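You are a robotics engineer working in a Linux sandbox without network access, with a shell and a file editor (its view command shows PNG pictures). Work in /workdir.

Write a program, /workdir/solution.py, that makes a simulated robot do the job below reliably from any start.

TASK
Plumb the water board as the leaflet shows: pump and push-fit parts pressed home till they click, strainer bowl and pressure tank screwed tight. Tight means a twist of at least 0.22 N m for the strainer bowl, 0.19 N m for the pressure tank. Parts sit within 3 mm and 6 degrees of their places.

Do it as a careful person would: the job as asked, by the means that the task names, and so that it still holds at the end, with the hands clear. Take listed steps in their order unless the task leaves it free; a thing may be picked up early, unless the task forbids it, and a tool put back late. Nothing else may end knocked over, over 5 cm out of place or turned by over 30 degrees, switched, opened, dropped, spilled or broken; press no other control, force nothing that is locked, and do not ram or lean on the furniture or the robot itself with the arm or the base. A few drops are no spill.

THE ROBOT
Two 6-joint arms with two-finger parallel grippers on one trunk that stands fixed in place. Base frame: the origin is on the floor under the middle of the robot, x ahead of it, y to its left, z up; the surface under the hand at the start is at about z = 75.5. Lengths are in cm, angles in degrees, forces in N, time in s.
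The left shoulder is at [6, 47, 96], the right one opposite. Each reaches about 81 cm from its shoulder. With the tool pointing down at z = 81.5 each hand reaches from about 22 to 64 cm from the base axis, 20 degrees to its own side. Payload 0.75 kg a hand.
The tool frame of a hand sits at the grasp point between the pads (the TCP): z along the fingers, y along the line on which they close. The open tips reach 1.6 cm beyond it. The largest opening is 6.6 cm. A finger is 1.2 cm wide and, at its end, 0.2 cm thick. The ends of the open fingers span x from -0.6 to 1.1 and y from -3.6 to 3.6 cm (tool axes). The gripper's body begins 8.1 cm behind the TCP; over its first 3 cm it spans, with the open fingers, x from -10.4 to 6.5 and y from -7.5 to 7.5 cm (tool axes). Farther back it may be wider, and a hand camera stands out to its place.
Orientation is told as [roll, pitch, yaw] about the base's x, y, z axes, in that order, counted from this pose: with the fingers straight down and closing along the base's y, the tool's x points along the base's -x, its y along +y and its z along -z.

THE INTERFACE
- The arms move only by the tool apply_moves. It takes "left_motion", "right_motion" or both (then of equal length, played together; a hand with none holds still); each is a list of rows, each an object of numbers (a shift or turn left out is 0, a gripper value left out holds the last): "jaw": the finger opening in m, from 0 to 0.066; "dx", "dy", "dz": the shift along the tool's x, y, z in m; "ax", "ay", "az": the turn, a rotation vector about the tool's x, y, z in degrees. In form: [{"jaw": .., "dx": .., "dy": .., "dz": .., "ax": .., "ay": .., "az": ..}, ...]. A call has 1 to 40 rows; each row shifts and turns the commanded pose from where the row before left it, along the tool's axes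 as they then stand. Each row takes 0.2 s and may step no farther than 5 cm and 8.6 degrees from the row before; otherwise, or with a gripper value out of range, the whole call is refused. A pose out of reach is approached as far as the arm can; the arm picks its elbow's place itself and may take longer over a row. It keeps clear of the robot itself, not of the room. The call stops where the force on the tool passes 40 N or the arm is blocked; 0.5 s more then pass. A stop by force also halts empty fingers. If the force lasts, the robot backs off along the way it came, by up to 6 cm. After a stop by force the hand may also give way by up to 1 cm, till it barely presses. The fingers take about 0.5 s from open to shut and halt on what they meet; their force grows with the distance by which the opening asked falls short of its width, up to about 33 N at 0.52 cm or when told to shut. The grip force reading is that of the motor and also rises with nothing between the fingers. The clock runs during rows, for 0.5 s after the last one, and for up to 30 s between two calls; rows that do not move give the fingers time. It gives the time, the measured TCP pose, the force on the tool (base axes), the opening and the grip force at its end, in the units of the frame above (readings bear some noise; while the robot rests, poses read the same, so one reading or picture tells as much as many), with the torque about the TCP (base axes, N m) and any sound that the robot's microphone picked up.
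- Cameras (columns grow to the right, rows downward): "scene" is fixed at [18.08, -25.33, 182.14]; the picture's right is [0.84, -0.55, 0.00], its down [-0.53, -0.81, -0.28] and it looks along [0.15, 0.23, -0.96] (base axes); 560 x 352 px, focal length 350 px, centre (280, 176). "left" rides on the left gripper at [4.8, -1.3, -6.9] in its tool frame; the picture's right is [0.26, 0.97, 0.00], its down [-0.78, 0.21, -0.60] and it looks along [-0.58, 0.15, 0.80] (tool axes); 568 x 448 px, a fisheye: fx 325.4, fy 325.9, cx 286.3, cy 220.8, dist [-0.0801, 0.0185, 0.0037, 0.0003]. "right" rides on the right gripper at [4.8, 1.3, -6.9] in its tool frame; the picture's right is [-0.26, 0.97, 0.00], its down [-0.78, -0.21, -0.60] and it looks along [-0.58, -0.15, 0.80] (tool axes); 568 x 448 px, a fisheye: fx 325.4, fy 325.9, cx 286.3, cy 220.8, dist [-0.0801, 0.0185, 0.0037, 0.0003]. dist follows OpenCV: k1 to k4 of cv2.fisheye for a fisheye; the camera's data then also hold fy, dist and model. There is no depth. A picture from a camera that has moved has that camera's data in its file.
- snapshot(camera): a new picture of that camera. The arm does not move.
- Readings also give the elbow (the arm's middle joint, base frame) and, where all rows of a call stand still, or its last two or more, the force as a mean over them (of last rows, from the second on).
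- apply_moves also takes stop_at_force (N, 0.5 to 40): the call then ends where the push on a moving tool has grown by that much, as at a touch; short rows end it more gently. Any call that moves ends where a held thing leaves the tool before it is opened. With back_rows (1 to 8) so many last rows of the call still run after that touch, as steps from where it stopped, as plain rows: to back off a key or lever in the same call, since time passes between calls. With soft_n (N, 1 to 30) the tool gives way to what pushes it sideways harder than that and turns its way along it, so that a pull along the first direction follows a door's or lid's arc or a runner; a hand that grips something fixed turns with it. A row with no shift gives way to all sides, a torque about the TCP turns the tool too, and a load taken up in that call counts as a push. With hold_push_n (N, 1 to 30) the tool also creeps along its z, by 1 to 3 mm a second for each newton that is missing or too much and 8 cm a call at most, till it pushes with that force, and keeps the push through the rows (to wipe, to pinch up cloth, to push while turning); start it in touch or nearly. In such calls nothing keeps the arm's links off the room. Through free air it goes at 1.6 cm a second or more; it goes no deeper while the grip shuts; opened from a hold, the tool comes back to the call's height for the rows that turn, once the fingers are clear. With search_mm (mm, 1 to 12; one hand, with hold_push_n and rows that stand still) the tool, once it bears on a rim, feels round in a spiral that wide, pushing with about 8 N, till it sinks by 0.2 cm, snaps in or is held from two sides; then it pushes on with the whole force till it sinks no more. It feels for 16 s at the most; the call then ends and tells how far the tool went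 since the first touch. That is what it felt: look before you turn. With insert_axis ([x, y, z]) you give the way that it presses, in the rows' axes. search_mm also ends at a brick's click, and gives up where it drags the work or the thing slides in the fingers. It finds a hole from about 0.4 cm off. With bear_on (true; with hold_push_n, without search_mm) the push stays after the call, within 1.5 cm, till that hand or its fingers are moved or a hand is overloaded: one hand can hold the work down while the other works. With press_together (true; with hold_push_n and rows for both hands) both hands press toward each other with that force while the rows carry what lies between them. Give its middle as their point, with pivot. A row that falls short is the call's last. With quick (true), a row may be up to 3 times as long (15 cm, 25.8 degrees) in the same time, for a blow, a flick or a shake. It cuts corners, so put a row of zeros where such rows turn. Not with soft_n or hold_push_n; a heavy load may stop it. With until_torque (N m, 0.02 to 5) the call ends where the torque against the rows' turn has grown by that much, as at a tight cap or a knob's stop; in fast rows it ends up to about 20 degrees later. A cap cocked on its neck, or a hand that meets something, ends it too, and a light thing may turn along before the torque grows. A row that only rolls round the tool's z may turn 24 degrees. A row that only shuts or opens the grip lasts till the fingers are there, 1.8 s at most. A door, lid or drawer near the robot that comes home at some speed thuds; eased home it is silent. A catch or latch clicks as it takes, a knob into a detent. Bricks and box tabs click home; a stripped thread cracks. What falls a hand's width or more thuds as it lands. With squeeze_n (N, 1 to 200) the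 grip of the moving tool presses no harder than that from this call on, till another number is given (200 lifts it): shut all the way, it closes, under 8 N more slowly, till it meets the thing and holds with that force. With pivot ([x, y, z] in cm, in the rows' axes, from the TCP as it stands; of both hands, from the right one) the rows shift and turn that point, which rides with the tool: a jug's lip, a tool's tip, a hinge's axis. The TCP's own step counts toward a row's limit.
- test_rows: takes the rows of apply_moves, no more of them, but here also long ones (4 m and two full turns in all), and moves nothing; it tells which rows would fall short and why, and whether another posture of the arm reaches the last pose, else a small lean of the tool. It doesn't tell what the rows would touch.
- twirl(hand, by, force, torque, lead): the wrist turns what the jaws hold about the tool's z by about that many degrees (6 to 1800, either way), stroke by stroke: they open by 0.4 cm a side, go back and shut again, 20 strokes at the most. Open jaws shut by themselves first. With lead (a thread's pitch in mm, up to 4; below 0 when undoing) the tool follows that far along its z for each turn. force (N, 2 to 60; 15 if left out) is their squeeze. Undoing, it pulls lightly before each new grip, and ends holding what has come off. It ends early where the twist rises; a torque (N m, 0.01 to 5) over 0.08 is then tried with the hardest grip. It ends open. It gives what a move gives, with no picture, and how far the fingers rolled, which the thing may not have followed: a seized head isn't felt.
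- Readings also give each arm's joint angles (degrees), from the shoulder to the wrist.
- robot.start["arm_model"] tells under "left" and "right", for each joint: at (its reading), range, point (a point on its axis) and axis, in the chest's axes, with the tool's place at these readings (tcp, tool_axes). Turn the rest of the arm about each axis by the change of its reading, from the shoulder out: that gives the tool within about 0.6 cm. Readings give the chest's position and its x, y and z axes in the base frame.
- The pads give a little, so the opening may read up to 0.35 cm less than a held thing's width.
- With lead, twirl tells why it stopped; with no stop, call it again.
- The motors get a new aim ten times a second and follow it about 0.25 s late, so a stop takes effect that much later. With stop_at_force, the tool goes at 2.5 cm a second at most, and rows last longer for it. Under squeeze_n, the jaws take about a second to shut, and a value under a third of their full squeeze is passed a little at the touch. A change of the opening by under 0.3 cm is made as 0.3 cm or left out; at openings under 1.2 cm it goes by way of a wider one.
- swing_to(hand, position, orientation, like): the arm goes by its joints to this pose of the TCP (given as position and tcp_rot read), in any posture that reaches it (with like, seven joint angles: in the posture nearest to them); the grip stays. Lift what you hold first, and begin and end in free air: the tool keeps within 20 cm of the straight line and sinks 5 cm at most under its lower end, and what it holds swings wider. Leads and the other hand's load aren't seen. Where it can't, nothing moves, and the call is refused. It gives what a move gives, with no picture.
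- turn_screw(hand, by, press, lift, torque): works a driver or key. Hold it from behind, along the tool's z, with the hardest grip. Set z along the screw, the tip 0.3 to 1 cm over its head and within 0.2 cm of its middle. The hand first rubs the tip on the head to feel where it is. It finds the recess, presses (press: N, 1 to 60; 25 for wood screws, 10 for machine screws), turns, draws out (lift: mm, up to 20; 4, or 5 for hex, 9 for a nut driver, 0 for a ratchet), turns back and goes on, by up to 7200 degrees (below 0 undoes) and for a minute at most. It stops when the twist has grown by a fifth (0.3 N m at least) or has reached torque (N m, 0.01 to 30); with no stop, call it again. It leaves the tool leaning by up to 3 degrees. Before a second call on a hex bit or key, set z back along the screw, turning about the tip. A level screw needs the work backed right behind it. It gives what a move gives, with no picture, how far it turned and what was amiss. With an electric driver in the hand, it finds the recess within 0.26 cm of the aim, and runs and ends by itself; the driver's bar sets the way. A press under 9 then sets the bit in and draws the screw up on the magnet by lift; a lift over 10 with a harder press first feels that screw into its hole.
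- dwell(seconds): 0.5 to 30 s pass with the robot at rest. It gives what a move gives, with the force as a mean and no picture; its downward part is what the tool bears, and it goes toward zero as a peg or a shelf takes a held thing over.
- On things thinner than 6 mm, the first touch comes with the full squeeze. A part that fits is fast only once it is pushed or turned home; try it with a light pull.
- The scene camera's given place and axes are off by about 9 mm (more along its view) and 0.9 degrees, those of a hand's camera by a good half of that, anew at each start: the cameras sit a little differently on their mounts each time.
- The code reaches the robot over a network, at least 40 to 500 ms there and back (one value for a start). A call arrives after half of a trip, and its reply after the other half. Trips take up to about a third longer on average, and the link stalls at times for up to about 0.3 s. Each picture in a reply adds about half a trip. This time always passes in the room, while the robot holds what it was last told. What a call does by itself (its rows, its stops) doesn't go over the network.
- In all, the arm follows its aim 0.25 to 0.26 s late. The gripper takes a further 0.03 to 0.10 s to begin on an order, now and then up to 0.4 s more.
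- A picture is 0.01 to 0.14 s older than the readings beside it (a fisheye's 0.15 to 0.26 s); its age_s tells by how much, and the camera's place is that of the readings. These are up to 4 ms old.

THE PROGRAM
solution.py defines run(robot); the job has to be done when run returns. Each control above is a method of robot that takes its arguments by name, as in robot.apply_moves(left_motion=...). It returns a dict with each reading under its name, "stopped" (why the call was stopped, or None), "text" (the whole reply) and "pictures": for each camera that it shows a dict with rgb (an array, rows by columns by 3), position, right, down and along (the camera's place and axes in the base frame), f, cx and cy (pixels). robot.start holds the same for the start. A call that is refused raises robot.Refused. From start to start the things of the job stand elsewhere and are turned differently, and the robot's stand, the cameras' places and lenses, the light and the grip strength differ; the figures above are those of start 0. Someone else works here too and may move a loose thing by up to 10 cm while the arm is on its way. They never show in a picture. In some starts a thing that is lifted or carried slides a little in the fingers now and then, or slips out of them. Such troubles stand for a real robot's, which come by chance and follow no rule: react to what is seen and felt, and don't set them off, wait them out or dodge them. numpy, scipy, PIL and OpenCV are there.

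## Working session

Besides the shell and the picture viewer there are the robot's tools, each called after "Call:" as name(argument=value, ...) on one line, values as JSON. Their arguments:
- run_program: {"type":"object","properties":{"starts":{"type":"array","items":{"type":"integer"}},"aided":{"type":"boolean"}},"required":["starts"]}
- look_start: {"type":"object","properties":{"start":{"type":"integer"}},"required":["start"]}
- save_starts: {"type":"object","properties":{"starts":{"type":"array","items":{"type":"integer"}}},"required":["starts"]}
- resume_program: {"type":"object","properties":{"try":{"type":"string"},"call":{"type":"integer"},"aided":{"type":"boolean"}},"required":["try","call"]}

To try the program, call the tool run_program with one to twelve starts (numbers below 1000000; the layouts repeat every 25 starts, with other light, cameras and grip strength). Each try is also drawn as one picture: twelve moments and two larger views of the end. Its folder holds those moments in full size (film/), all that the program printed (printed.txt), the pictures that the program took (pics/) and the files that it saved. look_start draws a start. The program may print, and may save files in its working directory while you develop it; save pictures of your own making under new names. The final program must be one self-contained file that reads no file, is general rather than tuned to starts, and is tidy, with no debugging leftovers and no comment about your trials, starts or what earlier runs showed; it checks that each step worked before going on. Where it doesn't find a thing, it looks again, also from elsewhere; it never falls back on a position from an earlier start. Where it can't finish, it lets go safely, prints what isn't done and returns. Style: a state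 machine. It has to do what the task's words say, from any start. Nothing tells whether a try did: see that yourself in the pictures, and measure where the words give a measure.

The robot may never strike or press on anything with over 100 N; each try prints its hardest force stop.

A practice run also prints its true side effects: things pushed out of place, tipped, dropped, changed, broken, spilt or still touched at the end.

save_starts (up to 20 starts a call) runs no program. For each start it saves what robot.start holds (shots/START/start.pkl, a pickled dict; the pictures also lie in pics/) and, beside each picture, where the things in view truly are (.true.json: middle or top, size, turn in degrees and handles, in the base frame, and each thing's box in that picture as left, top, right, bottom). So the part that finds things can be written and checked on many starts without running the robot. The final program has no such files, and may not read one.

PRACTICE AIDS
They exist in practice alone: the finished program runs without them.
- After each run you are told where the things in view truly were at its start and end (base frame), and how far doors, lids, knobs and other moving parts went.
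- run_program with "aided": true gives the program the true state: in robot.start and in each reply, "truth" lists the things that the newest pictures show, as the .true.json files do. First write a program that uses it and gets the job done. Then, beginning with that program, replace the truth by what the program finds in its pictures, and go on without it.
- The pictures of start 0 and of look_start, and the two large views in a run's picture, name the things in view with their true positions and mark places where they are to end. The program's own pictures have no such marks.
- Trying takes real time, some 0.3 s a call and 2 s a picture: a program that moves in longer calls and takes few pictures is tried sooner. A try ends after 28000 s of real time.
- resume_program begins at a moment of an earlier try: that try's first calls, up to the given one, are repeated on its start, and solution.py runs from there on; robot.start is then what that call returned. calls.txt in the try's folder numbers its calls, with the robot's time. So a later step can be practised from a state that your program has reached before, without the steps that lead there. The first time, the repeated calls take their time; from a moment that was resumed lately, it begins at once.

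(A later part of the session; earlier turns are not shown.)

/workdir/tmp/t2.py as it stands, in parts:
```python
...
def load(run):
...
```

View /workdir/tmp/a.png

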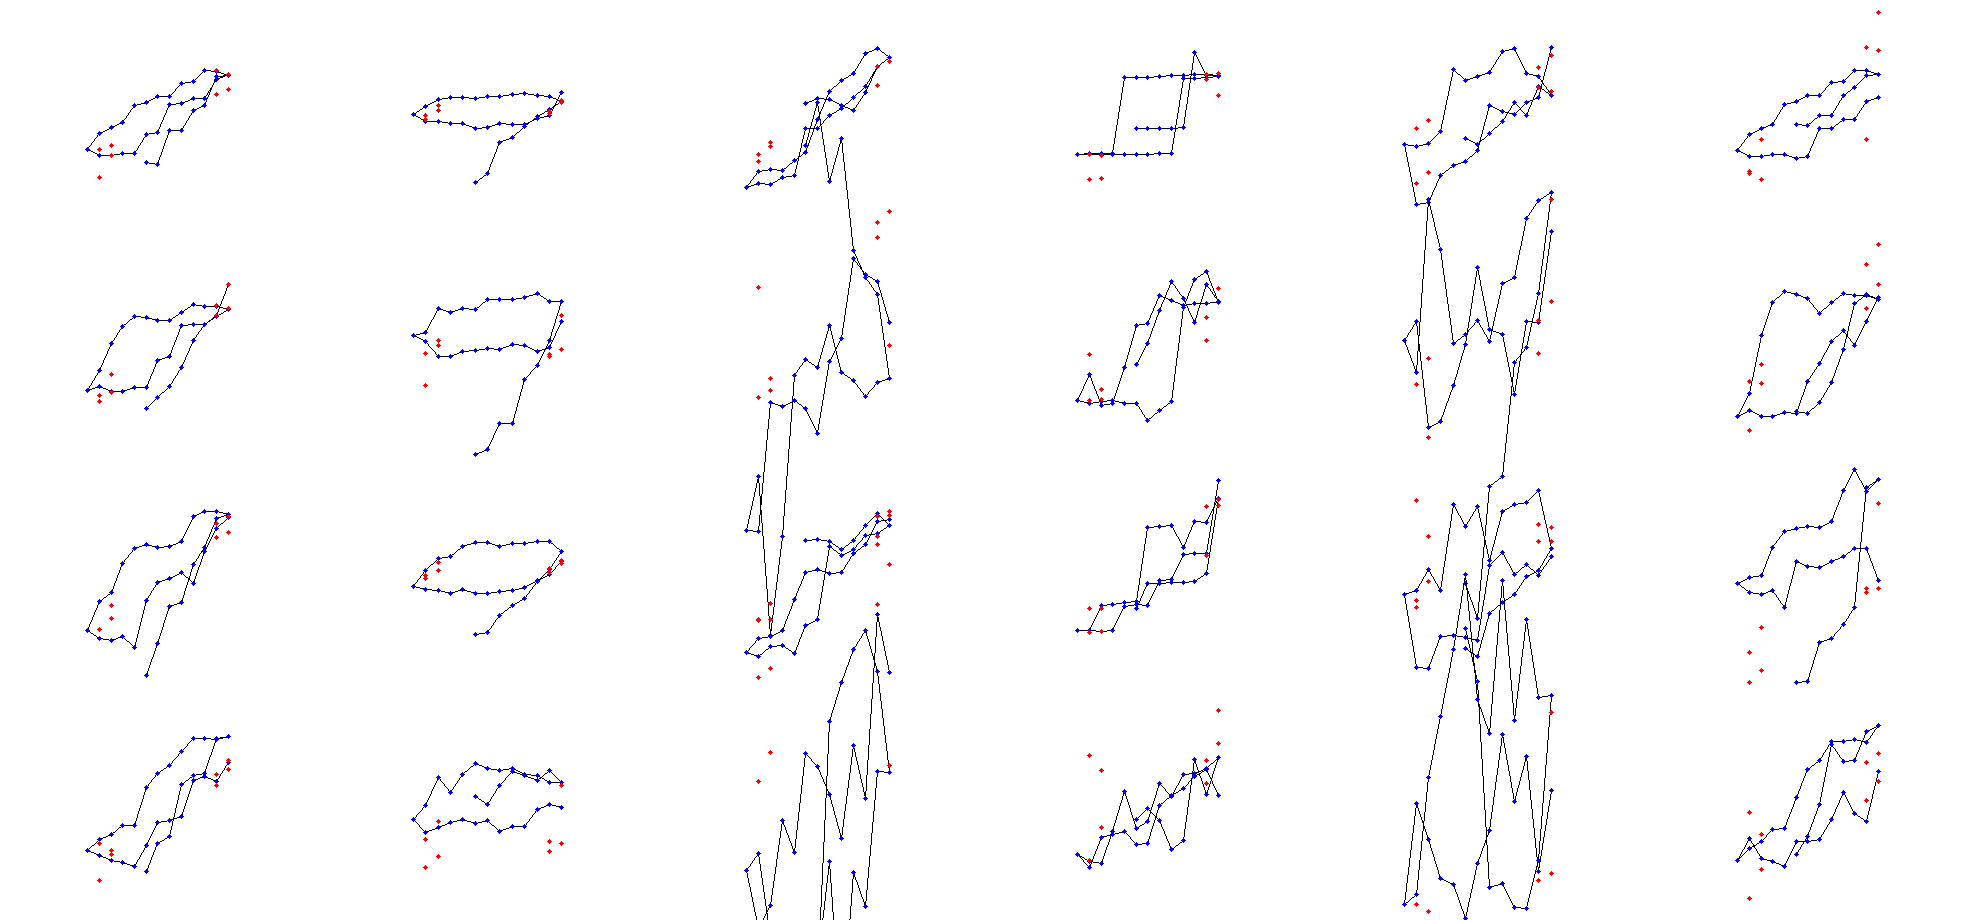

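```bash
cd /workdir; cat > tmp/h2.py <<'E'
import sys; sys.path.insert(0,'dev')
from S import *
for s,side in ((0,'left'),(3,'right')):
    D=pickle.load(open(f'runs/015_start{s}/D.pkl','rb'))
    d=[x for x in D if x[0]==side][:41]; A,Q,T=(np.array([x[i] for x in d]) for i in(2,3,4))
    for j in (1,2,4):
        print(s,side,'j',j); print(' q  ',' '.join(f'{x:5.2f}' for x in Q[:,j]-Q[0,j])); print(' e  ',' '.join(f'{x:5.2f}' for x in A[:,j]-Q[:,j])); print(' tau',' '.join(f'{x:5.1f}' if j<4 else f'{x:5.2f}' for x in T[:,j]))
E
python3 tmp/h2.py
```

```text
0 left j 1
 q    0.00  0.50  0.69  1.32  1.41  1.64  1.83  1.98  2.15  2.24  2.26  2.30  2.29  2.24  2.24  2.21  2.22  2.22  2.19  2.03  1.88  1.73  1.73  1.69  1.70  1.60  1.62  1.70  1.67  1.68  1.79  1.85  2.33  1.95  1.77  1.95  2.13  2.07  1.85  1.90  2.16
 e    0.30  0.05  0.11 -0.27 -0.11 -0.09 -0.03  0.07  0.15 -0.19 -0.46 -0.75 -0.99 -1.19 -1.44 -1.66 -1.92 -2.17 -2.39 -2.48 -2.58 -2.18 -1.93 -1.64 -1.40 -1.05 -0.82 -0.65 -0.37 -0.13  0.01  0.20 -0.03 -2.15 -2.22  0.10  0.17 -2.27 -2.30  0.16  0.14
 tau   0.1   0.4  -1.3   1.3  -1.4  -1.0  -0.9  -1.4  -1.1   0.6   0.5   1.6   2.2   1.4   2.3   2.4   1.3   1.7   2.9   2.5   2.5   1.0   0.3   0.3  -1.0   0.2  -0.6   0.4  -1.4  -1.4  -1.4  -1.9  -0.5   0.6   1.3  -2.0  -1.6   2.7   2.7  -1.1  -1.3
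0 left j 2
 q    0.00 -0.23 -0.18 -0.18 -0.25 -0.30 -0.12  0.15  0.24  0.32  0.28  0.07  0.00 -0.11 -0.39 -0.72 -0.80 -0.90 -0.89 -0.92 -1.08 -1.03 -1.04 -0.98 -0.96 -0.49 -0.48 -0.36 -0.28 -0.17 -0.06  0.15  0.24 -0.66 -0.81 -0.05  0.20 -0.62 -0.75  0.14  0.20
 e   -1.03 -0.68 -0.61 -0.49 -0.30 -0.13 -0.20 -0.34 -0.31 -0.52 -0.59 -0.51 -0.56 -0.57 -0.41 -0.19 -0.23 -0.25 -0.38 -0.48 -0.44 -0.36 -0.23 -0.17 -0.08 -0.43 -0.32 -0.32 -0.28 -0.27 -0.25 -0.34 -0.31 -0.61 -0.58 -0.15 -0.27 -0.66 -0.65 -0.33 -0.27
 tau   2.6   2.2   0.4   4.3  -0.9   0.3   0.2  -0.8  -0.4   2.9   2.3   3.6   3.3   1.7   2.6   2.8   0.3  -0.1   1.9   0.9   1.2  -1.9  -2.1  -1.7  -3.3  -0.3  -1.0   0.8  -1.6  -1.8  -0.1  -1.8   1.3  -2.5  -1.6  -1.6  -0.7   1.4   1.3  -0.4  -0.9
0 left j 4
 q    0.00  0.04 -0.01  0.07  0.15  0.27  0.18  0.37  0.32  0.44  0.46  0.63  0.60  0.47  0.44  0.42  0.48  0.08  0.00 -0.02 -0.01 -0.40 -0.38 -0.21 -0.14 -0.12 -0.05  0.25  0.21  0.19  0.27  0.30  0.63 -0.19 -0.26  0.50  0.57  0.15  0.10  0.37  0.34
 e   -0.07 -0.02  0.10  0.11  0.11  0.07  0.23  0.12  0.26  0.05 -0.04 -0.29 -0.35 -0.29 -0.35 -0.40 -0.55 -0.23 -0.23 -0.29 -0.38  0.09  0.16  0.06  0.08  0.13  0.14 -0.08  0.05  0.14  0.14  0.19 -0.06 -0.04 -0.05 -0.01 -0.00 -0.38 -0.41  0.13  0.23
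 tau  2.20  1.45  1.08  2.45  0.14  0.46  0.34  0.01  0.05  1.75  1.28  1.85  1.58  0.82  0.92  0.88 -0.27 -0.64  0.09 -0.26 -0.14 -1.78 -1.95 -1.67 -2.09 -0.56 -0.78  0.23 -0.33 -0.66  0.34 -0.38  0.99 -1.98 -1.63 -0.22  0.30 -0.14 -0.21  0.10 -0.05
3 right j 1
 q    0.00  0.28  0.64  0.73  1.33  1.40  1.66  1.99  2.37  2.33  2.31  2.38  2.37  2.35  2.34  2.35  2.32  2.27  2.05  2.00  1.73  1.66  1.62  1.61  1.66  1.63  1.60  1.56  1.65  1.64  1.81  1.94  2.34  1.91  1.77  1.75  1.99  2.01  1.84  1.92  1.99
 e    0.44  0.41  0.30  0.46  0.11  0.29  0.28  0.20  0.07 -0.14 -0.37 -0.69 -0.93 -1.16 -1.40 -1.66 -1.88 -2.08 -2.11 -2.31 -2.29 -1.97 -1.68 -1.42 -1.22 -0.94 -0.66 -0.37 -0.21  0.05  0.12  0.25  0.10 -1.97 -2.08  0.44  0.45 -2.07 -2.15  0.27  0.45
 tau   1.5   1.2   1.2  -0.5   0.9  -1.0  -0.8  -0.2  -0.5  -0.0   1.5   1.8   1.4   0.3   1.0   2.7   3.3   2.2   2.9   2.9   3.3   0.8   0.6   0.0  -1.1   0.5  -0.2  -1.8  -0.6  -1.2  -1.5  -1.8  -0.3   2.5   3.2  -2.4  -2.1   3.0   2.8  -1.5  -1.8
3 right j 2
 q    0.00  0.03 -0.07  0.00 -0.15 -0.21 -0.14 -0.10 -0.14 -0.13 -0.08 -0.29 -0.31 -0.33 -0.32 -0.40 -0.85 -0.93 -0.93 -1.44 -1.53 -1.53 -1.49 -1.47 -1.28 -1.07 -0.79 -0.44 -0.49 -0.44 -0.44 -0.40 -0.30 -0.74 -0.89 -0.31 -0.07 -1.10 -1.22 -0.39  0.14
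 e   -1.46 -1.37 -1.15 -1.11 -0.83 -0.65 -0.60 -0.52 -0.36 -0.50 -0.66 -0.57 -0.67 -0.78 -0.91 -0.94 -0.61 -0.65 -0.78 -0.38 -0.41 -0.29 -0.22 -0.11 -0.18 -0.28 -0.44 -0.67 -0.49 -0.42 -0.31 -0.22 -0.21 -0.96 -0.94 -0.31 -0.43 -0.61 -0.60 -0.23 -0.65
 tau   5.1   4.6   4.0   1.2   3.8   0.6   0.0   1.8   1.1   1.8   4.4   4.2   2.2  -1.4  -0.9   2.5   3.0   0.9   1.4   2.1   2.1  -2.5  -1.7  -2.5  -4.1   0.2  -0.6  -3.6   0.4  -1.1  -1.3  -0.9   1.1   0.5   1.7  -2.0  -1.4   2.1   1.2  -0.8  -1.4
3 right j 4
 q    0.00 -0.01  0.14  0.17  0.42  0.51  0.68  0.80  0.97  1.29  1.07  1.22  1.14  0.78  0.68  0.75  0.83  0.87  0.77  0.84  0.71  0.37  0.27  0.26  0.33  0.64  0.49  0.28  0.65  0.60  0.72  0.76  1.15  0.43  0.42  0.97  0.88  0.99  0.79  0.97  0.96
 e    0.23  0.31  0.25  0.30  0.12  0.12  0.03 -0.02 -0.10 -0.51 -0.36 -0.59 -0.59 -0.32 -0.30 -0.45 -0.61 -0.72 -0.71 -0.85 -0.80 -0.39 -0.20 -0.12 -0.10 -0.33 -0.11  0.19 -0.10  0.02 -0.02  0.03 -0.29 -0.36 -0.44 -0.18 -0.02 -0.92 -0.80 -0.18 -0.10
 tau  2.88  2.72  2.28  1.17  2.25  1.01  0.52  1.28  0.91  1.49  2.40  2.17  1.19 -1.03 -0.89  0.71  0.56 -0.30 -0.13  0.13  0.05 -2.07 -1.78 -2.17 -2.42 -0.31 -0.55 -1.66  0.38 -0.27 -0.40  0.02  0.77 -0.54 -0.08 -0.34 -0.10  0.26 -0.18 -0.08 -0.12
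```

```bash
cd /workdir; ls; ls src dev tmp | head -120; wc -l src/*
```

```text
dev
pics
runs
shots
solution.py
src
start0
tmp
dev:
P.json
S.py
__pycache__
build.py
dims.py
exp.py
exp1.py
geo.py
lib0.py
models.py
tru.py
wrap.py

src:
00_head.py
05_trace.py
10_math.py
20_solids.py
30_parts.py
35_jobs.py
40_fit.py
50_arm.py
55_rig.py
60_eyes.py
62_find.py
65_plan.py
70_job.py

tmp:
a.png
b0.pkl
b0.png
b0.py
b1.pkl
b1.py
b11.png
b24.png
b4.png
c1.py
c2.py
c3.py
c4.py
d1.py
f.py
fd0.pkl
fd1.pkl
fd10.pkl
fd11.pkl
fd2.pkl
fd3.pkl
fd4.pkl
fd5.pkl
fd6.pkl
fd7.pkl
fd8.pkl
fd9.pkl
fg.py
fr.py
fr2.py
fr3.py
h1.py
h2.py
hx.py
k0.py
k1.py
lay.py
lay2.py
lf.py
m.png
m2.png
o.py
o1
o2
p1.py
sv.py
sv0.pkl
sv1.pkl
sv10.pkl
sv11.pkl
sv2.pkl
sv3.pkl
sv4.pkl
sv5.pkl
sv6.pkl
sv7.pkl
sv8.pkl
sv9.pkl
t1.py
t2.py
t3.py
t4.py
t5.py
t6.py
t7.py
tab.py
v.py
v1.py
z.py
   20 src/00_head.py
    2 src/05_trace.py
  116 src/10_math.py
  201 src/20_solids.py
  151 src/30_parts.py
  101 src/35_jobs.py
  204 src/40_fit.py
  168 src/50_arm.py
  174 src/55_rig.py
  204 src/60_eyes.py
  187 src/62_find.py
  148 src/65_plan.py
  167 src/70_job.py
 1843 total
```

```bash
cd /workdir; cat src/00_head.py src/05_trace.py src/10_math.py src/20_solids.py
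```

```text
"""Plumbs the water board as its leaflet shows.

Lengths are in cm, angles in degrees, forces in N. A pose is a 4 x 4 matrix in the base frame.

The hand cameras place everything: solid models of the board and its parts are fitted to the edges
in their pictures. The same fits correct the arms' kinematics. A planner picks grips that both
reach and clear the surroundings, and a state machine works through the leaflet's steps.
"""
import collections
import copy
import functools
import itertools

import cv2
import numpy as np
from scipy.spatial import ConvexHull
from scipy.spatial.distance import cdist
from scipy.spatial.transform import Rotation

cv2.setNumThreads(1)
def trace(*words, **things):
    pass
# ---------------------------------------------------------------- poses

X, Y, Z = np.eye(3)


def unit(v):
    v = np.asarray(v, float)
    return v / (np.linalg.norm(v, axis=-1, keepdims=True) + 1e-12)


def norm(v):
    return np.linalg.norm(v, axis=-1)


def dot(a, b):
    return np.einsum('...i,...i->...', a, b)


def angle(a, b):
    return np.degrees(np.arccos(np.clip(dot(unit(a), unit(b)), -1, 1)))


def wrap(degrees):
    return (degrees + 180) % 360 - 180


def heading(v):
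    return np.degrees(np.arctan2(v[..., 1], v[..., 0]))


def pose(rotation=None, position=(0, 0, 0)):
    result = np.eye(4)
    if rotation is not None:
        result[:3, :3] = rotation
    result[:3, 3] = position
    return result


def shift(x, y=None, z=None):
    return pose(None, x if y is None else (x, y, z))


def translations(steps):
    result = np.tile(np.eye(4), (len(steps), 1, 1))
    result[:, :3, 3] = steps
    return result


def turn(axis, degrees):
    """Pose of a pure rotation; a stack of them for an array of angles."""
    radians = np.radians(degrees)[..., None, None]
    cross = np.cross(np.eye(3), unit(axis))
    result = np.zeros(radians.shape[:-2] + (4, 4))
    result[..., :3, :3] = np.eye(3) + np.sin(radians) * cross + (1 - np.cos(radians)) * (cross @ cross)
    result[..., 3, 3] = 1
    return result


def turn_about(point, axis, degrees):
    return shift(point) @ turn(axis, degrees) @ shift(-np.asarray(point, float))


def inverse(poses):
    result = np.zeros_like(poses)
    result[..., :3, :3] = np.swapaxes(poses[..., :3, :3], -1, -2)
    result[..., :3, 3] = -np.einsum('...ji,...j->...i', poses[..., :3, :3], poses[..., :3, 3])
    result[..., 3, 3] = 1
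    return result


def carry(poses, points):
    """The points moved by a pose, or by each of a stack of poses."""
    points = np.asarray(points, float)
    moved = points @ np.swapaxes(poses[..., :3, :3], -1, -2)
    return moved + (poses[..., :3, 3] if points.ndim == 1 else poses[..., None, :3, 3])


def nudged(start, step):
    """The pose turned about its own origin by step[:3] and shifted by step[3:], in base axes."""
    return pose(Rotation.from_rotvec(step[:3], degrees=True).as_matrix() @ start[:3, :3], start[:3, 3] + step[3:])


def offset(start, end):
    """The step that nudges start into end."""
    rotation = Rotation.from_matrix(end[..., :3, :3] @ np.swapaxes(start[..., :3, :3], -1, -2))
    return np.concatenate([rotation.as_rotvec(degrees=True), end[..., :3, 3] - start[..., :3, 3]], -1)


def apart(a, b):
    """Distance and angle between two poses."""
    step = offset(a, b)
    return norm(step[3:]), norm(step[:3])


def frame(z_axis, y_hint, position=(0, 0, 0)):
    z_axis = unit(z_axis)
    x_axis = unit(np.cross(y_hint, z_axis))
    return pose(np.column_stack([x_axis, np.cross(z_axis, x_axis), z_axis]), position)


def across(axis):
    """Two unit vectors square to the axis and to each other."""
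    first = unit(np.cross(axis, X if abs(axis[0]) < 0.8 else Y))
    return first, np.cross(axis, first)


def stiffness(degrees, cm):
    """Information matrix of a pose that is known to so many degrees and cm along the base axes."""
    return np.diag(1 / np.r_[np.broadcast_to(degrees, 3), np.broadcast_to(cm, 3)].astype(float) ** 2)


def tied(body, hinge, degrees, cm):
    """The same for a body that can turn and shift by so much about and along the axes of a hinge pose."""
    matrix = np.kron(np.eye(2), hinge[:3, :3].T)
    matrix[3:, :3] = hinge[:3, :3].T @ np.radians(np.cross(np.eye(3), hinge[:3, 3] - body.position)).T
    return matrix.T @ stiffness(degrees, cm) @ matrix
# ---------------------------------------------------------------- solid models

MAX_FACES = 16


class Rod:
    """A cylinder or cone from a to b. trust weighs its edges in a fit; 0 only hides what is behind."""

    def __init__(self, a, b, radius, colour, cap=None, end_radius=None, trust=1.0, rims=(1, 1)):
        self.a = np.array(a, float)
        self.length = norm(np.array(b, float) - self.a)
        self.axis = unit(np.array(b, float) - self.a)
        self.radii = radius, radius if end_radius is None else end_radius
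        self.colour, self.cap = colour, cap or colour
        self.trust, self.rims = trust, rims
        self.middle = self.a + self.axis * self.length / 2
        self.reach = np.hypot(self.length / 2, max(self.radii))

    def edges(self, eye, spacing):
        """Points, tangents and steps along the rims and along the outline seen from the eye."""
        u, v = across(self.axis)
        found = []
        for radius, height, wanted in zip(self.radii, (0, self.length), self.rims):
            if wanted:
                count = int(np.clip(round(6.28 * radius / spacing / 4) * 4, 12, 64))
                t = np.linspace(0, 2 * np.pi, count, endpoint=False)[:, None]
                found.append((self.a + height * self.axis + radius * (np.cos(t) * u + np.sin(t) * v),
                              np.cos(t) * v - np.sin(t) * u, 6.28 * radius / count))
        count = int(min(round(self.length / spacing), 60))
        if count:
            e, slope = eye - self.a, (self.radii[1] - self.radii[0]) / self.length
            cosine = (self.radii[0] + slope * (e @ self.axis)) / (np.hypot(e @ u, e @ v) + 1e-9)
            heights = (np.arange(count)[:, None] + 0.5) * self.length / count
            for side in (-1, 1):
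                t = np.arctan2(e @ v, e @ u) + side * np.arccos(np.clip(cosine, -1, 1))
                radial = np.cos(t) * u + np.sin(t) * v
                along = self.axis + slope * radial
                found.append((self.a + self.radii[0] * radial + heights * along,
                              np.tile(unit(along), (count, 1)), self.length / count))
        return found

    def distance(self, points):
        relative = points - self.middle
        height = relative @ self.axis
        radial = np.sqrt(np.maximum(dot(relative, relative) - height ** 2, 0))
        radial = radial - np.interp(height, (-self.length / 2, self.length / 2), self.radii)
        axial = np.abs(height) - self.length / 2
        return np.hypot(np.maximum(radial, 0), np.maximum(axial, 0)) + np.minimum(np.maximum(radial, axial), 0)


class Hull:
    """A convex solid with flat faces; faces that look up have the cap's colour."""

    def __init__(self, corners, colour, cap=None, trust=1.0):
        self.corners = np.array(corners, float)
        self.colour, self.cap, self.trust = colour, cap or colour, trust
        hull = ConvexHull(self.corners)
        self.faces = hull.equations[np.unique(hull.equations.round(4) + 0.0, axis=0, return_index=True)[1]]
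        on_face = np.abs(self.corners @ self.faces[:, :3].T + self.faces[:, 3]) < 1e-3
        self.lines = [(i, j) for i, j in itertools.combinations(sorted(hull.vertices), 2)
                      if (on_face[i] & on_face[j]).sum() >= 2]
        self.middle = self.corners.mean(0)
        self.reach = norm(self.corners - self.middle).max()

    def edges(self, eye, spacing):
        found = []
        for i, j in self.lines:
            line = self.corners[j] - self.corners[i]
            count = int(min(round(norm(line) / spacing), 40))
            if count:
                found.append((self.corners[i] + (np.arange(count)[:, None] + 0.5) / count * line,
                              np.tile(unit(line), (count, 1)), norm(line) / count))
        return found

    def distance(self, points):
        return (points @ self.faces[:, :3].T + self.faces[:, 3]).max(-1)


def box(xs, ys, zs, colour, cap=None, trust=1.0):
    return Hull(list(itertools.product(xs, ys, zs)), colour, cap, trust)


def upright(x, y, z0, z1, radius, colour, cap=None, **options):
    return Rod((x, y, z0), (x, y, z1), radius, colour, cap, **options)


class Shape:
    """Solids that move together."""

    def __init__(self, solids, spacing=0.3):
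        self.solids, self.spacing = solids, spacing
        rods = [s for s in solids if isinstance(s, Rod)]
        hulls = [s for s in solids if isinstance(s, Hull)]
        ordered = rods + hulls
        self.rod_count = len(rods)
        self.middles = np.array([s.middle for s in ordered])
        self.reaches = np.array([s.reach for s in ordered])
        self.colours = np.array([(s.colour, s.cap) for s in ordered], float)
        self.trusts = np.array([s.trust for s in ordered], float)
        self.rods = np.array([(*s.a, *s.axis, s.length, *s.radii) for s in rods]).reshape(-1, 9)
        self.faces = np.array([np.resize(s.faces, (MAX_FACES, 4)) for s in hulls]).reshape(-1, MAX_FACES, 4)
        self.middle = (self.middles.min(0) + self.middles.max(0)) / 2
        self.reach = (norm(self.middles - self.middle) + self.reaches).max()

    def edges(self, eye):
        """Points, tangents, steps and trust of all edges that a fit may use."""
        found = [(p, t, np.full(len(p), step), np.full(len(p), s.trust))
                 for s in self.solids if s.trust > 0 for p, t, step in s.edges(eye, self.spacing)]
        return [np.concatenate(column) for column in zip(*found)]

    def distance(self, points, within):
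        """Distance of each point from the shape; exact only where it is under within."""
        result = np.array(np.broadcast_to(within, len(points)), float)
        for solid in self.solids:
            near = np.flatnonzero(norm(points - solid.middle) - solid.reach < result)
            if len(near):
                result[near] = np.minimum(result[near], solid.distance(points[near]))
        return result

    def marks(self):
        """Points spread evenly over the shape's edges."""
        points = np.vstack([self.edges(self.middle + 1000 * eye)[0] for eye in (X + 0.1 * Z, Y + 0.1 * Z)])
        chosen, gaps = [], norm(points - self.middle) + 100
        for _ in range(40):
            chosen.append(points[gaps.argmax()])
            gaps = np.minimum(gaps, norm(points - chosen[-1]))
        return np.array(chosen)

    def cast(self, eye, rays):
        """Depth, colour and trust of what each ray from the eye meets first."""
        towards = self.middles - eye
        along = rays @ towards.T
        ray, solid = np.nonzero((dot(towards, towards) - along ** 2 < self.reaches ** 2) & (along > -self.reaches))
        depth, cap = np.empty(len(ray)), np.empty(len(ray), int)
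        rod = solid < self.rod_count
        with np.errstate(divide='ignore', invalid='ignore'):
            depth[rod], cap[rod] = self._meet_rods(eye, rays[ray[rod]], self.rods[solid[rod]])
            depth[~rod], cap[~rod] = self._meet_hulls(eye, rays[ray[~rod]], self.faces[solid[~rod] - self.rod_count])
        order = np.argsort(-depth)
        result = np.full(len(rays), np.inf), np.zeros((len(rays), 3)), np.zeros(len(rays))
        for column, values in zip(result, (depth, self.colours[solid, cap], self.trusts[solid])):
            column[ray[order]] = values[order]
        return result

    @staticmethod
    def _meet_rods(eye, rays, rods):
        start, axis, length, r0, r1 = eye - rods[:, :3], rods[:, 3:6], *rods[:, 6:].T
        slope, h0, dh = (r1 - r0) / length, dot(start, axis), dot(rays, axis)
        radius = r0 - 0.002 + slope * h0
        a = 1 - dh ** 2 * (1 + slope ** 2)
        b = dot(start, rays) - h0 * dh - radius * slope * dh
        c = dot(start, start) - h0 ** 2 - radius ** 2
        side = (-b - np.sqrt(b * b - a * c)) / a
        height = h0 + side * dh
        side = np.where((side > 0) & (height >= 0) & (height <= length), side, np.inf)
        end = (np.where(dh < 0, length, 0) - h0) / dh
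        end = np.where((end > 0) & (a * end ** 2 + 2 * b * end + c <= 0), end, np.inf)
        return np.minimum(side, end), (end < side) & (dh < 0)

    @staticmethod
    def _meet_hulls(eye, rays, faces):
        rate = dot(faces[..., :3], rays[:, None])
        t = -(faces[..., :3] @ eye + faces[..., 3] + 0.001) / rate
        entries = np.where(rate < 0, t, -np.inf)
        entry, leave = entries.max(1), np.where(rate >= 0, t, np.inf).min(1)
        top = faces[np.arange(len(rays)), entries.argmax(1), 2] > 0.9
        return np.where((entry < leave) & (leave > 0), np.maximum(entry, 0), np.inf), top


class Body:
    """A shape at a pose."""

    def __init__(self, name, shape, at=None):
        self.name, self.shape, self.pose = name, shape, at

    @property
    def position(self):
        return self.pose[:3, 3]

    @property
    def middle(self):
        return carry(self.pose, self.shape.middle)

    def distance(self, points, within):
        return self.shape.distance(carry(inverse(self.pose), points), within)


def cast(bodies, eye, rays):
    """Depth, colour, trust and index of the body that each ray meets first."""
    depth, colour = np.full(len(rays), np.inf), np.tile(np.array(WOOD, float), (len(rays), 1))
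    trust, index = np.ones(len(rays)), np.full(len(rays), -1)
    for i, body in enumerate(bodies):
        towards = body.middle - eye
        near = np.flatnonzero(towards @ towards - (rays @ towards) ** 2 < body.shape.reach ** 2)
        if len(near):
            d, c, t = body.shape.cast(carry(inverse(body.pose), eye), rays[near] @ body.pose[:3, :3])
            nearer = d < depth[near]
            hit = near[nearer]
            depth[hit], colour[hit], trust[hit], index[hit] = d[nearer], c[nearer], t[nearer], i
    return depth, colour, trust, index
```

```bash
cd /workdir; cat src/30_parts.py src/35_jobs.py
```

```text
# ---------------------------------------------------------------- the things of the job

WOOD, PALE_WOOD, PLY_EDGE, HOLE = (195, 150, 95), (235, 200, 130), (150, 115, 60), (95, 70, 40)
BROWN, WHITE, PAPER = (98, 72, 58), (222, 212, 196), (185, 172, 152)
GREY, DARK_GREY, BLACK, BORE = (150, 147, 138), (85, 82, 75), (40, 37, 33), (80, 70, 58)
SKY, AZURE, BRASS, YELLOW = (80, 130, 180), (58, 100, 155), (150, 98, 22), (230, 195, 60)
CLEAR, MESH, RUBBER = (180, 162, 125), (125, 100, 72), (222, 80, 50)
PAINTS = {'blue': (52, 70, 122), 'red': (160, 44, 30), 'green': (58, 100, 43)}

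TABLE, BOARD_TOP, RACK_TOP = 74.0, 75.5, 76.2
MANIFOLD_X, PORT_TOP = 7.5, 4.0
PORTS = {'blue': 17.0, 'red': 11.8, 'green': 6.6, 'link': 1.0, 'gauge': -4.2, 'tank': -11.5, 'stop': -17.8}
CRADLE, STRAINER, OUTLET = (-4.5, -3.5), (-7.0, 16.0), (-9.0, 10.0)


def hexagon(x, y, z0, z1, radius, colour, cap=None):
    corners = np.radians(np.arange(0, 360, 60))
    return Hull([(x + radius * np.cos(t), y + radius * np.sin(t), z) for t in corners for z in (z0, z1)], colour, cap)


def patch(x, y, z, half_x, half_y, colour):
    return box((x - half_x, x + half_x), (y - half_y, y + half_y), (z - 0.3, z + 0.01), colour)


def socket(x, y, foot, top, colour, collet=SKY):
    """An upright push-fit socket with its coloured collet."""
    return [upright(x, y, foot, top - 0.04, 1.09, colour, rims=(0, 1), trust=0.5),
            upright(x, y, top - 0.3, top, 0.96, collet, rims=(0, 1), trust=2),
            upright(x, y, top - 0.1, top + 0.01, 0.6, min(colour, BORE), rims=(0, 1), trust=2)]


def board_shape():
    x, (cx, cy), (sx, sy) = MANIFOLD_X, CRADLE, STRAINER
    solids = [box((-12.5, 12.5), (-20.5, 20.5), (-1.5, 0), PLY_EDGE, BROWN, trust=0.3),
              Rod((x, -19.3, 1.3), (x, 18.8, 1.3), 1.1, WHITE, trust=0.5),
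              hexagon(x, PORTS['tank'], 3.0, 4.08, 1.44, (150, 90, 15), (250, 200, 90)),
              hexagon(x, PORTS['tank'], 3.8, 4.09, 0.89, (90, 50, 10)),
              upright(x, PORTS['tank'], 1.3, 3.0, 1.15, (120, 75, 15), rims=(0, 0), trust=0.5),
              upright(sx, sy, 0, 2.22, 2.7, BLACK, (48, 45, 40)),
              upright(sx, sy, 2.22, 3.48, 1.92, BLACK, (52, 49, 44), rims=(0, 1)),
              upright(sx, sy, 3.4, 3.49, 1.38, (28, 26, 24), rims=(0, 1)),
              Rod((sx, sy, 1.3), (*OUTLET, 1.3), 0.75, BLACK, rims=(0, 0), trust=0.3),
              Rod((sx, sy, 1.3), (sx, sy + 4.4, 1.3), 0.8, BLACK, trust=0)]
    solids += socket(*OUTLET, 0, PORT_TOP, BLACK)
    for name, y in PORTS.items():
        if name != 'tank':
            solids += socket(x, y, 1.3, PORT_TOP, WHITE)
    for y in (14.4, 3.8, -7.8):
        solids += [Rod((x, y - 0.5, 1.3), (x, y + 0.5, 1.3), 1.17, (115, 112, 105)),
                   box((x - 2, x + 2), (y - 0.5, y + 0.5), (0, 0.25), DARK_GREY, trust=0)]
    for k in (-1, 1):
        solids += [box((cx + k * 2.41, cx + k * 3.01), (cy - 6.62, cy + 6.62), (0, 0.8), DARK_GREY, GREY),
                   box((cx - 3.01, cx + 3.01), (cy + k * 6.02, cy + k * 6.62), (0, 0.8), DARK_GREY, GREY),
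                   patch(cx + k, -7.5, 0.02, 0.41, 0.41, (210, 140, 30))]
        solids += [upright(k * 11.3, y, 0, 0.1, 0.4, (200, 195, 185), rims=(0, 1)) for y in (-19.3, 19.3)]
    return Shape(solids, 0.4)


def stand_shape(half_x, half_y, holes, extras=()):
    """A parts board with its square holes."""
    plate = box((-half_x, half_x), (-half_y, half_y), (TABLE - RACK_TOP, 0), (190, 155, 90), PALE_WOOD, trust=0.5)
    return Shape([plate, *extras] + [patch(x, y, 0, half, half, HOLE) for x, y, half in holes], 0.4)


def rack_shape():
    holes = [(-4.5, -5.5, 1.24), (-4.5, 6, 0.64), (-11.5, -4.5, 0.64)] + [(3.5, y, 0.64) for y in (-5.2, 0, 5.2)]
    extras = [box((-7.5, -1.5), (0.1, 0.9), (0, 0.8), WOOD, trust=0), upright(-4.5, 0.5, 0.8, 1.6, 0.4, WOOD, trust=0)]
    return stand_shape(15.5, 8.5, holes, extras)


def holder_shape():
    return stand_shape(9.5, 8, [(-6, 4.5, 0.65), (-6, -4.5, 0.65), (-0.5, 4.5, 0.65), (7, 4.5, 0.65), (4, -4, 0.84)])


def leaflet_shape():
    return Shape([Hull([(x, y, z) for y in (-21, 21) for x, z in ((0, 0), (14, 26.5), (19.3, 0))], PAPER)], 1.0)


def wall_shape():
    """The corner of the room that juts into the table, in the board's frame."""
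    return Shape([box((25.5, 70), (-100, -38), (-1.5, 120), PAPER, trust=-1)])


def pump_shape():
    head = [(k * (2.58 - inset), y, z) for k in (-1, 1) for inset, z in ((0, 1.2), (0, 5.95), (0.45, 6.4))
            for y in (2.0 + inset, 7.07 - inset)]
    return Shape([box((-2.33, 2.33), (-5.9, 5.9), (0, 0.8), BLACK, trust=0.5),
                  Rod((0, -7.0, 3.68), (0, 2.0, 3.68), 2.44, BLACK),
                  Rod((0, -7.5, 3.68), (0, -7.0, 3.68), 2.14, GREY, trust=0.5),
                  Rod((0, 7.07, 3.68), (0, 8.0, 3.68), 1.4, BLACK, trust=0.5),
                  Hull(head, AZURE, trust=0.4), patch(0, 4.57, 6.4, 0.81, 1.81, WHITE),
                  Rod((-4.5, 4.5, 1.7), (4.5, 4.5, 1.7), 0.8, BLACK, trust=0),
                  *socket(-4.5, 4.5, 1.0, 3.96, BLACK), *socket(4.5, 4.5, 1.0, 3.96, BLACK)])


def link_shape(span, colour):
    solids = [Rod((0, -span / 2, 4.05), (0, span / 2, 4.05), 0.58, colour, rims=(0, 0))]
    for k in (-1, 1):
        y = k * span / 2
        solids += [upright(0, y, 0, 1.73, 0.58, colour, rims=(1, 0)), upright(0, y, 1.73, 4.8, 1.03, WHITE),
                   Rod((0, y, 4.05), (0, y - k * 2.26, 4.05), 1.03, WHITE, rims=(0, 1)),
                   upright(0, y, 4.8, 5.1, 1.03, WHITE, end_radius=0.75, rims=(0, 1), trust=0.5)]
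    return Shape(solids, 0.25)


def tank_shape():
    return Shape([upright(0, 0, 0, 1.06, 0.78, BRASS, rims=(1, 0)), upright(0, 0, 1.06, 1.84, 1.37, BRASS, trust=0.1),
                  upright(0, 0, 1.84, 3.33, 1.1, AZURE, end_radius=2.79, trust=0.5),
                  upright(0, 0, 3.33, 5.77, 2.79, AZURE, rims=(0, 0)), upright(0, 0, 5.77, 8.81, 2.79, WHITE),
                  upright(0, 0, 8.81, 10.49, 2.79, AZURE, rims=(0, 1)),
                  upright(0, 0, 10.49, 11.06, 2.79, AZURE, end_radius=2.52, rims=(0, 1), trust=0.5),
                  upright(0, 0, 11.06, 12.3, 2.52, AZURE, end_radius=0.6, rims=(0, 0), trust=0.5),
                  upright(0, 0, 12.3, 13.4, 0.42, BLACK)])


def gauge_shape():
    return Shape([upright(0, 0, 0, 2.0, 0.58, BRASS, rims=(1, 0)), upright(0, 0, 2.0, 2.65, 0.9, BRASS, trust=0.1),
                  upright(0, 0, 2.65, 2.85, 1.9, (140, 110, 70), end_radius=2.1, rims=(0, 0), trust=0.5),
                  upright(0, 0, 2.85, 4.7, 2.1, (150, 130, 100), (240, 235, 228), rims=(0, 1))], 0.25)


def stop_shape():
    return Shape([upright(0, 0, 0, 1.73, 0.59, YELLOW, rims=(1, 0)), upright(0, 0, 1.73, 3.15, 0.9, YELLOW),
                  upright(0, 0, 3.15, 3.3, 0.9, YELLOW, end_radius=0.72, rims=(0, 1))], 0.15)


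def screen_shape():
    return Shape([upright(0, 0, 0, 0.22, 1.2, (160, 140, 115), trust=0.2),
                  upright(0, 0, 0.22, 3.78, 1.1, MESH, rims=(0, 0), trust=0.5), upright(0, 0, 3.78, 4, 1.2, WHITE),
                  upright(0, 0, 3.9, 4.01, 0.91, (110, 90, 68), rims=(0, 1))], 0.2)


def ring_shape():
    points = [(2.32 * np.cos(t), 2.32 * np.sin(t), 0.2) for t in np.radians(np.arange(0, 361, 18))]
    return Shape([Rod(a, b, 0.2, RUBBER, rims=(0, 0)) for a, b in zip(points, points[1:])], 0.35)


def bowl_shape():
    return Shape([upright(0, 0, 0, 1.6, 2.6, CLEAR, trust=0.5), upright(0, 0, 1.6, 4.3, 2.35, CLEAR),
                  upright(0, 0, 4.3, 4.8, 2.35, CLEAR, end_radius=1.9, rims=(0, 1))])


def riser_shape(colour):
    return Shape([upright(0, 0, 0, 6.2, 0.59, colour),
                  upright(0, 0, 6.1, 6.21, 0.42, tuple(0.27 * c for c in colour), rims=(0, 1))], 0.2)


def valve_shape(colour):
    return Shape([*socket(0, 0, 0, 5.59, WHITE, tuple(0.8 * c + 50 for c in colour)),
                  Rod((0, 0, 2.85), (-1.7, 0, 2.85), 0.72, colour, rims=(0, 0), trust=0.5),
                  Rod((-1.97, -1.4, 2.85), (-1.97, 1.4, 2.85), 0.38, colour)], 0.2)
# ---------------------------------------------------------------- parts, their grips and their seats

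PAD = np.array([0.4, 0.0, 0.9])          # the middle of the finger pads, in the tool frame
LEANS, SPINS = np.arange(0, 181, 10), np.arange(0, 360, 10)

# A round stretch of a part where it may be gripped. bite is how far the fingertips pass its middle.
# passing marks one that serves only to hand the part over.
Handle = collections.namedtuple('Handle', 'middle axis diameter bite cost passing', defaults=(0.7, 0, False))


class Part(Body):
    """A loose part.

    seat is its place in the board's frame, depth how far it sinks into that place, and joint how it
    is fixed there. folds tells how often it looks the same in a full turn about its z; 0 means round.
    """

    def __init__(self, name, shape, seat, depth, joint, handles, folds=0, squeeze=200, weight=0.2, two_ended=False,
                 faint=0.4):
        super().__init__(name, shape)
        self.seat, self.depth, self.joint, self.handles = seat, depth, joint, handles
        self.folds, self.squeeze, self.weight, self.two_ended = folds, squeeze, weight, two_ended
        self.faint, self.fitted = faint, False

    def grips(self):
        return Grips(self)


class Grips:
    """All ways to hold a part, as poses of the tool in its frame, with the spins about a handle side by side."""

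    def __init__(self, part):
        self.poses = np.concatenate([
            frame(h.axis, across(h.axis)[0], h.middle) @ turn(Z, SPINS) @ turn(Y, 180 - lean) @ turn(Z, roll)
            @ shift(-PAD[0], 0, h.bite - FINGERTIP) for h in part.handles for lean in LEANS for roll in (0, 180)])
        self.widths, self.costs, self.loose = np.repeat(
            [(h.diameter, h.cost, np.inf if h.passing else 0) for h in part.handles], len(self.poses) // len(part.handles), 0).T
        self.openings = np.minimum(self.widths + 1.4, OPEN)
        stride = 1 if part.folds else len(SPINS)
        for width, opening in set(zip(self.widths, self.openings)):
            chosen = np.flatnonzero(self.widths == width)
            for jaw, back in ((width + 0.3, 0), (opening, 0), (opening, 1.5), (opening, 3)):
                balls = placed(self.poses[chosen[::stride]] @ shift(0, 0, -back), hand_balls(jaw))
                gaps = part.shape.distance(balls[..., :3].reshape(-1, 3), 4.0).reshape(balls.shape[:2]) - balls[..., 3]
                self.costs[chosen[np.repeat(gaps.min(1), stride) < 0]] = np.inf

    def nearest(self, grip):
        """The cost of working with the listed grip that is most like this one."""
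        unlike = norm(carry(self.poses, PAD) - carry(grip, PAD)) + angle(self.poses[:, :3, 2], grip[:3, 2]) / 30
        return self.loose[np.where(np.isfinite(self.costs), unlike, np.inf).argmin()]

    def beside(self, grip, width, wanted=True):
        """The cost of each grip for a second hand, while a first one holds the part with this grip."""
        costs, first = np.full(len(self.costs), np.inf), placed(grip, np.vstack([hand_balls(width), finger_balls(width + 1)]))
        for second in np.unique(self.widths):
            chosen = np.flatnonzero(np.isfinite(self.costs) & (self.widths == second) & wanted
                                    & (angle(self.poses[:, :3, 2], grip[:3, 2]) > 45))
            for part in np.array_split(chosen, len(chosen) // 100 + 1):
                balls = placed(self.poses[part], np.vstack([hand_balls(second), finger_balls(second + 1.4)]))
                costs[part] = tightness(ball_gaps(balls, first) - 0.15) * 2
        return costs


def make_parts():
    """The parts in the leaflet's order."""
    def port(name, z):
        return shift(MANIFOLD_X, PORTS[name], z)

    def link(name, span, colour, seat):
        handles = [Handle((0, 0, 4.05), Y, 1.16, 0.9)]
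        handles += [Handle((0, k * span / 2, z), Z, diameter, cost=1, passing=True)
                    for k in (-1, 1) for z, diameter in ((3.4, 2.06), (0.7, 1.16))]
        return Part(name, link_shape(span, colour), seat, 1.7, 'push', handles, folds=2)

    stem = PORT_TOP - 1.72
    parts = [
        Part('pump', pump_shape(), shift(*CRADLE, 0), 0.8, 'push',
             [Handle((0, 0.2, 3.68), Y, 4.88, 1.2), Handle((0, -4.5, 3.68), Y, 4.88, 1.2, 8, True)], folds=1, weight=3),
        Part('screen', screen_shape(), shift(*STRAINER, 2.6), 0.9, 'set',
             [Handle((0, 0, 3.2), Z, 2.3), Handle((0, 0, 0.8), Z, 2.3, cost=1, passing=True)], squeeze=8,
             two_ended=True),
        Part('ring', ring_shape(), shift(*STRAINER, 2.22), 1.3, 'set', [Handle((0, 0, 0.2), Z, 5.0, 0.5)], squeeze=2,
             two_ended=True),
        Part('bowl', bowl_shape(), shift(*STRAINER, 2.5), 1.0, 'screw', [Handle((0, 0, 3.2), Z, 4.7, 1.0)], faint=0.2),
        link('short link', 7.5, BLACK, shift(MANIFOLD_X - 3.75, PORTS['link'], stem) @ turn(Z, 90)),
        link('long link', 9.0, PAINTS['blue'], shift(OUTLET[0], OUTLET[1] - 4.5, stem)),
        Part('tank', tank_shape(), port('tank', 3.03), 1.05, 'screw',
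             [Handle((0, 0, z), Z, 5.58, 1.2, cost) for z, cost in ((9.3, 0.5), (7.0, 0), (4.5, 1))], weight=1.5),
        Part('stop', stop_shape(), port('stop', stem), 1.7, 'push',
             [Handle((0, 0, 2.65), Z, 1.8, 0.55), Handle((0, 0, 0.7), Z, 1.18, 0.5, 1, True)]),
        Part('gauge', gauge_shape(), port('gauge', stem), 1.7, 'push',
             [Handle((0, 0, 3.8), Z, 4.2, 0.8), Handle((0, 0, 0.8), Z, 1.16, cost=1, passing=True)], weight=0.6)]
    parts += [Part(f'{colour} riser', riser_shape(PAINTS[colour]), port(colour, stem), 1.7, 'push',
                   [Handle((0, 0, 4.6), Z, 1.18, 0.9), Handle((0, 0, 3.4), Z, 1.18, 0.9, 0.5),
                    Handle((0, 0, 1.4), Z, 1.18, 0.9, 0.5, True)], two_ended=True)
              for colour in ('green', 'red', 'blue')]
    parts += [Part(f'{colour} valve', valve_shape(PAINTS[colour]), port(colour, stem + 4.5), 1.7, 'push',
                   [Handle((0, 0, 4.5), Z, 2.16, 0.8), Handle((0, 0, 1.1), Z, 2.16, cost=1, passing=True)], folds=1)
              for colour in ('green', 'red', 'blue')]
    return parts
```

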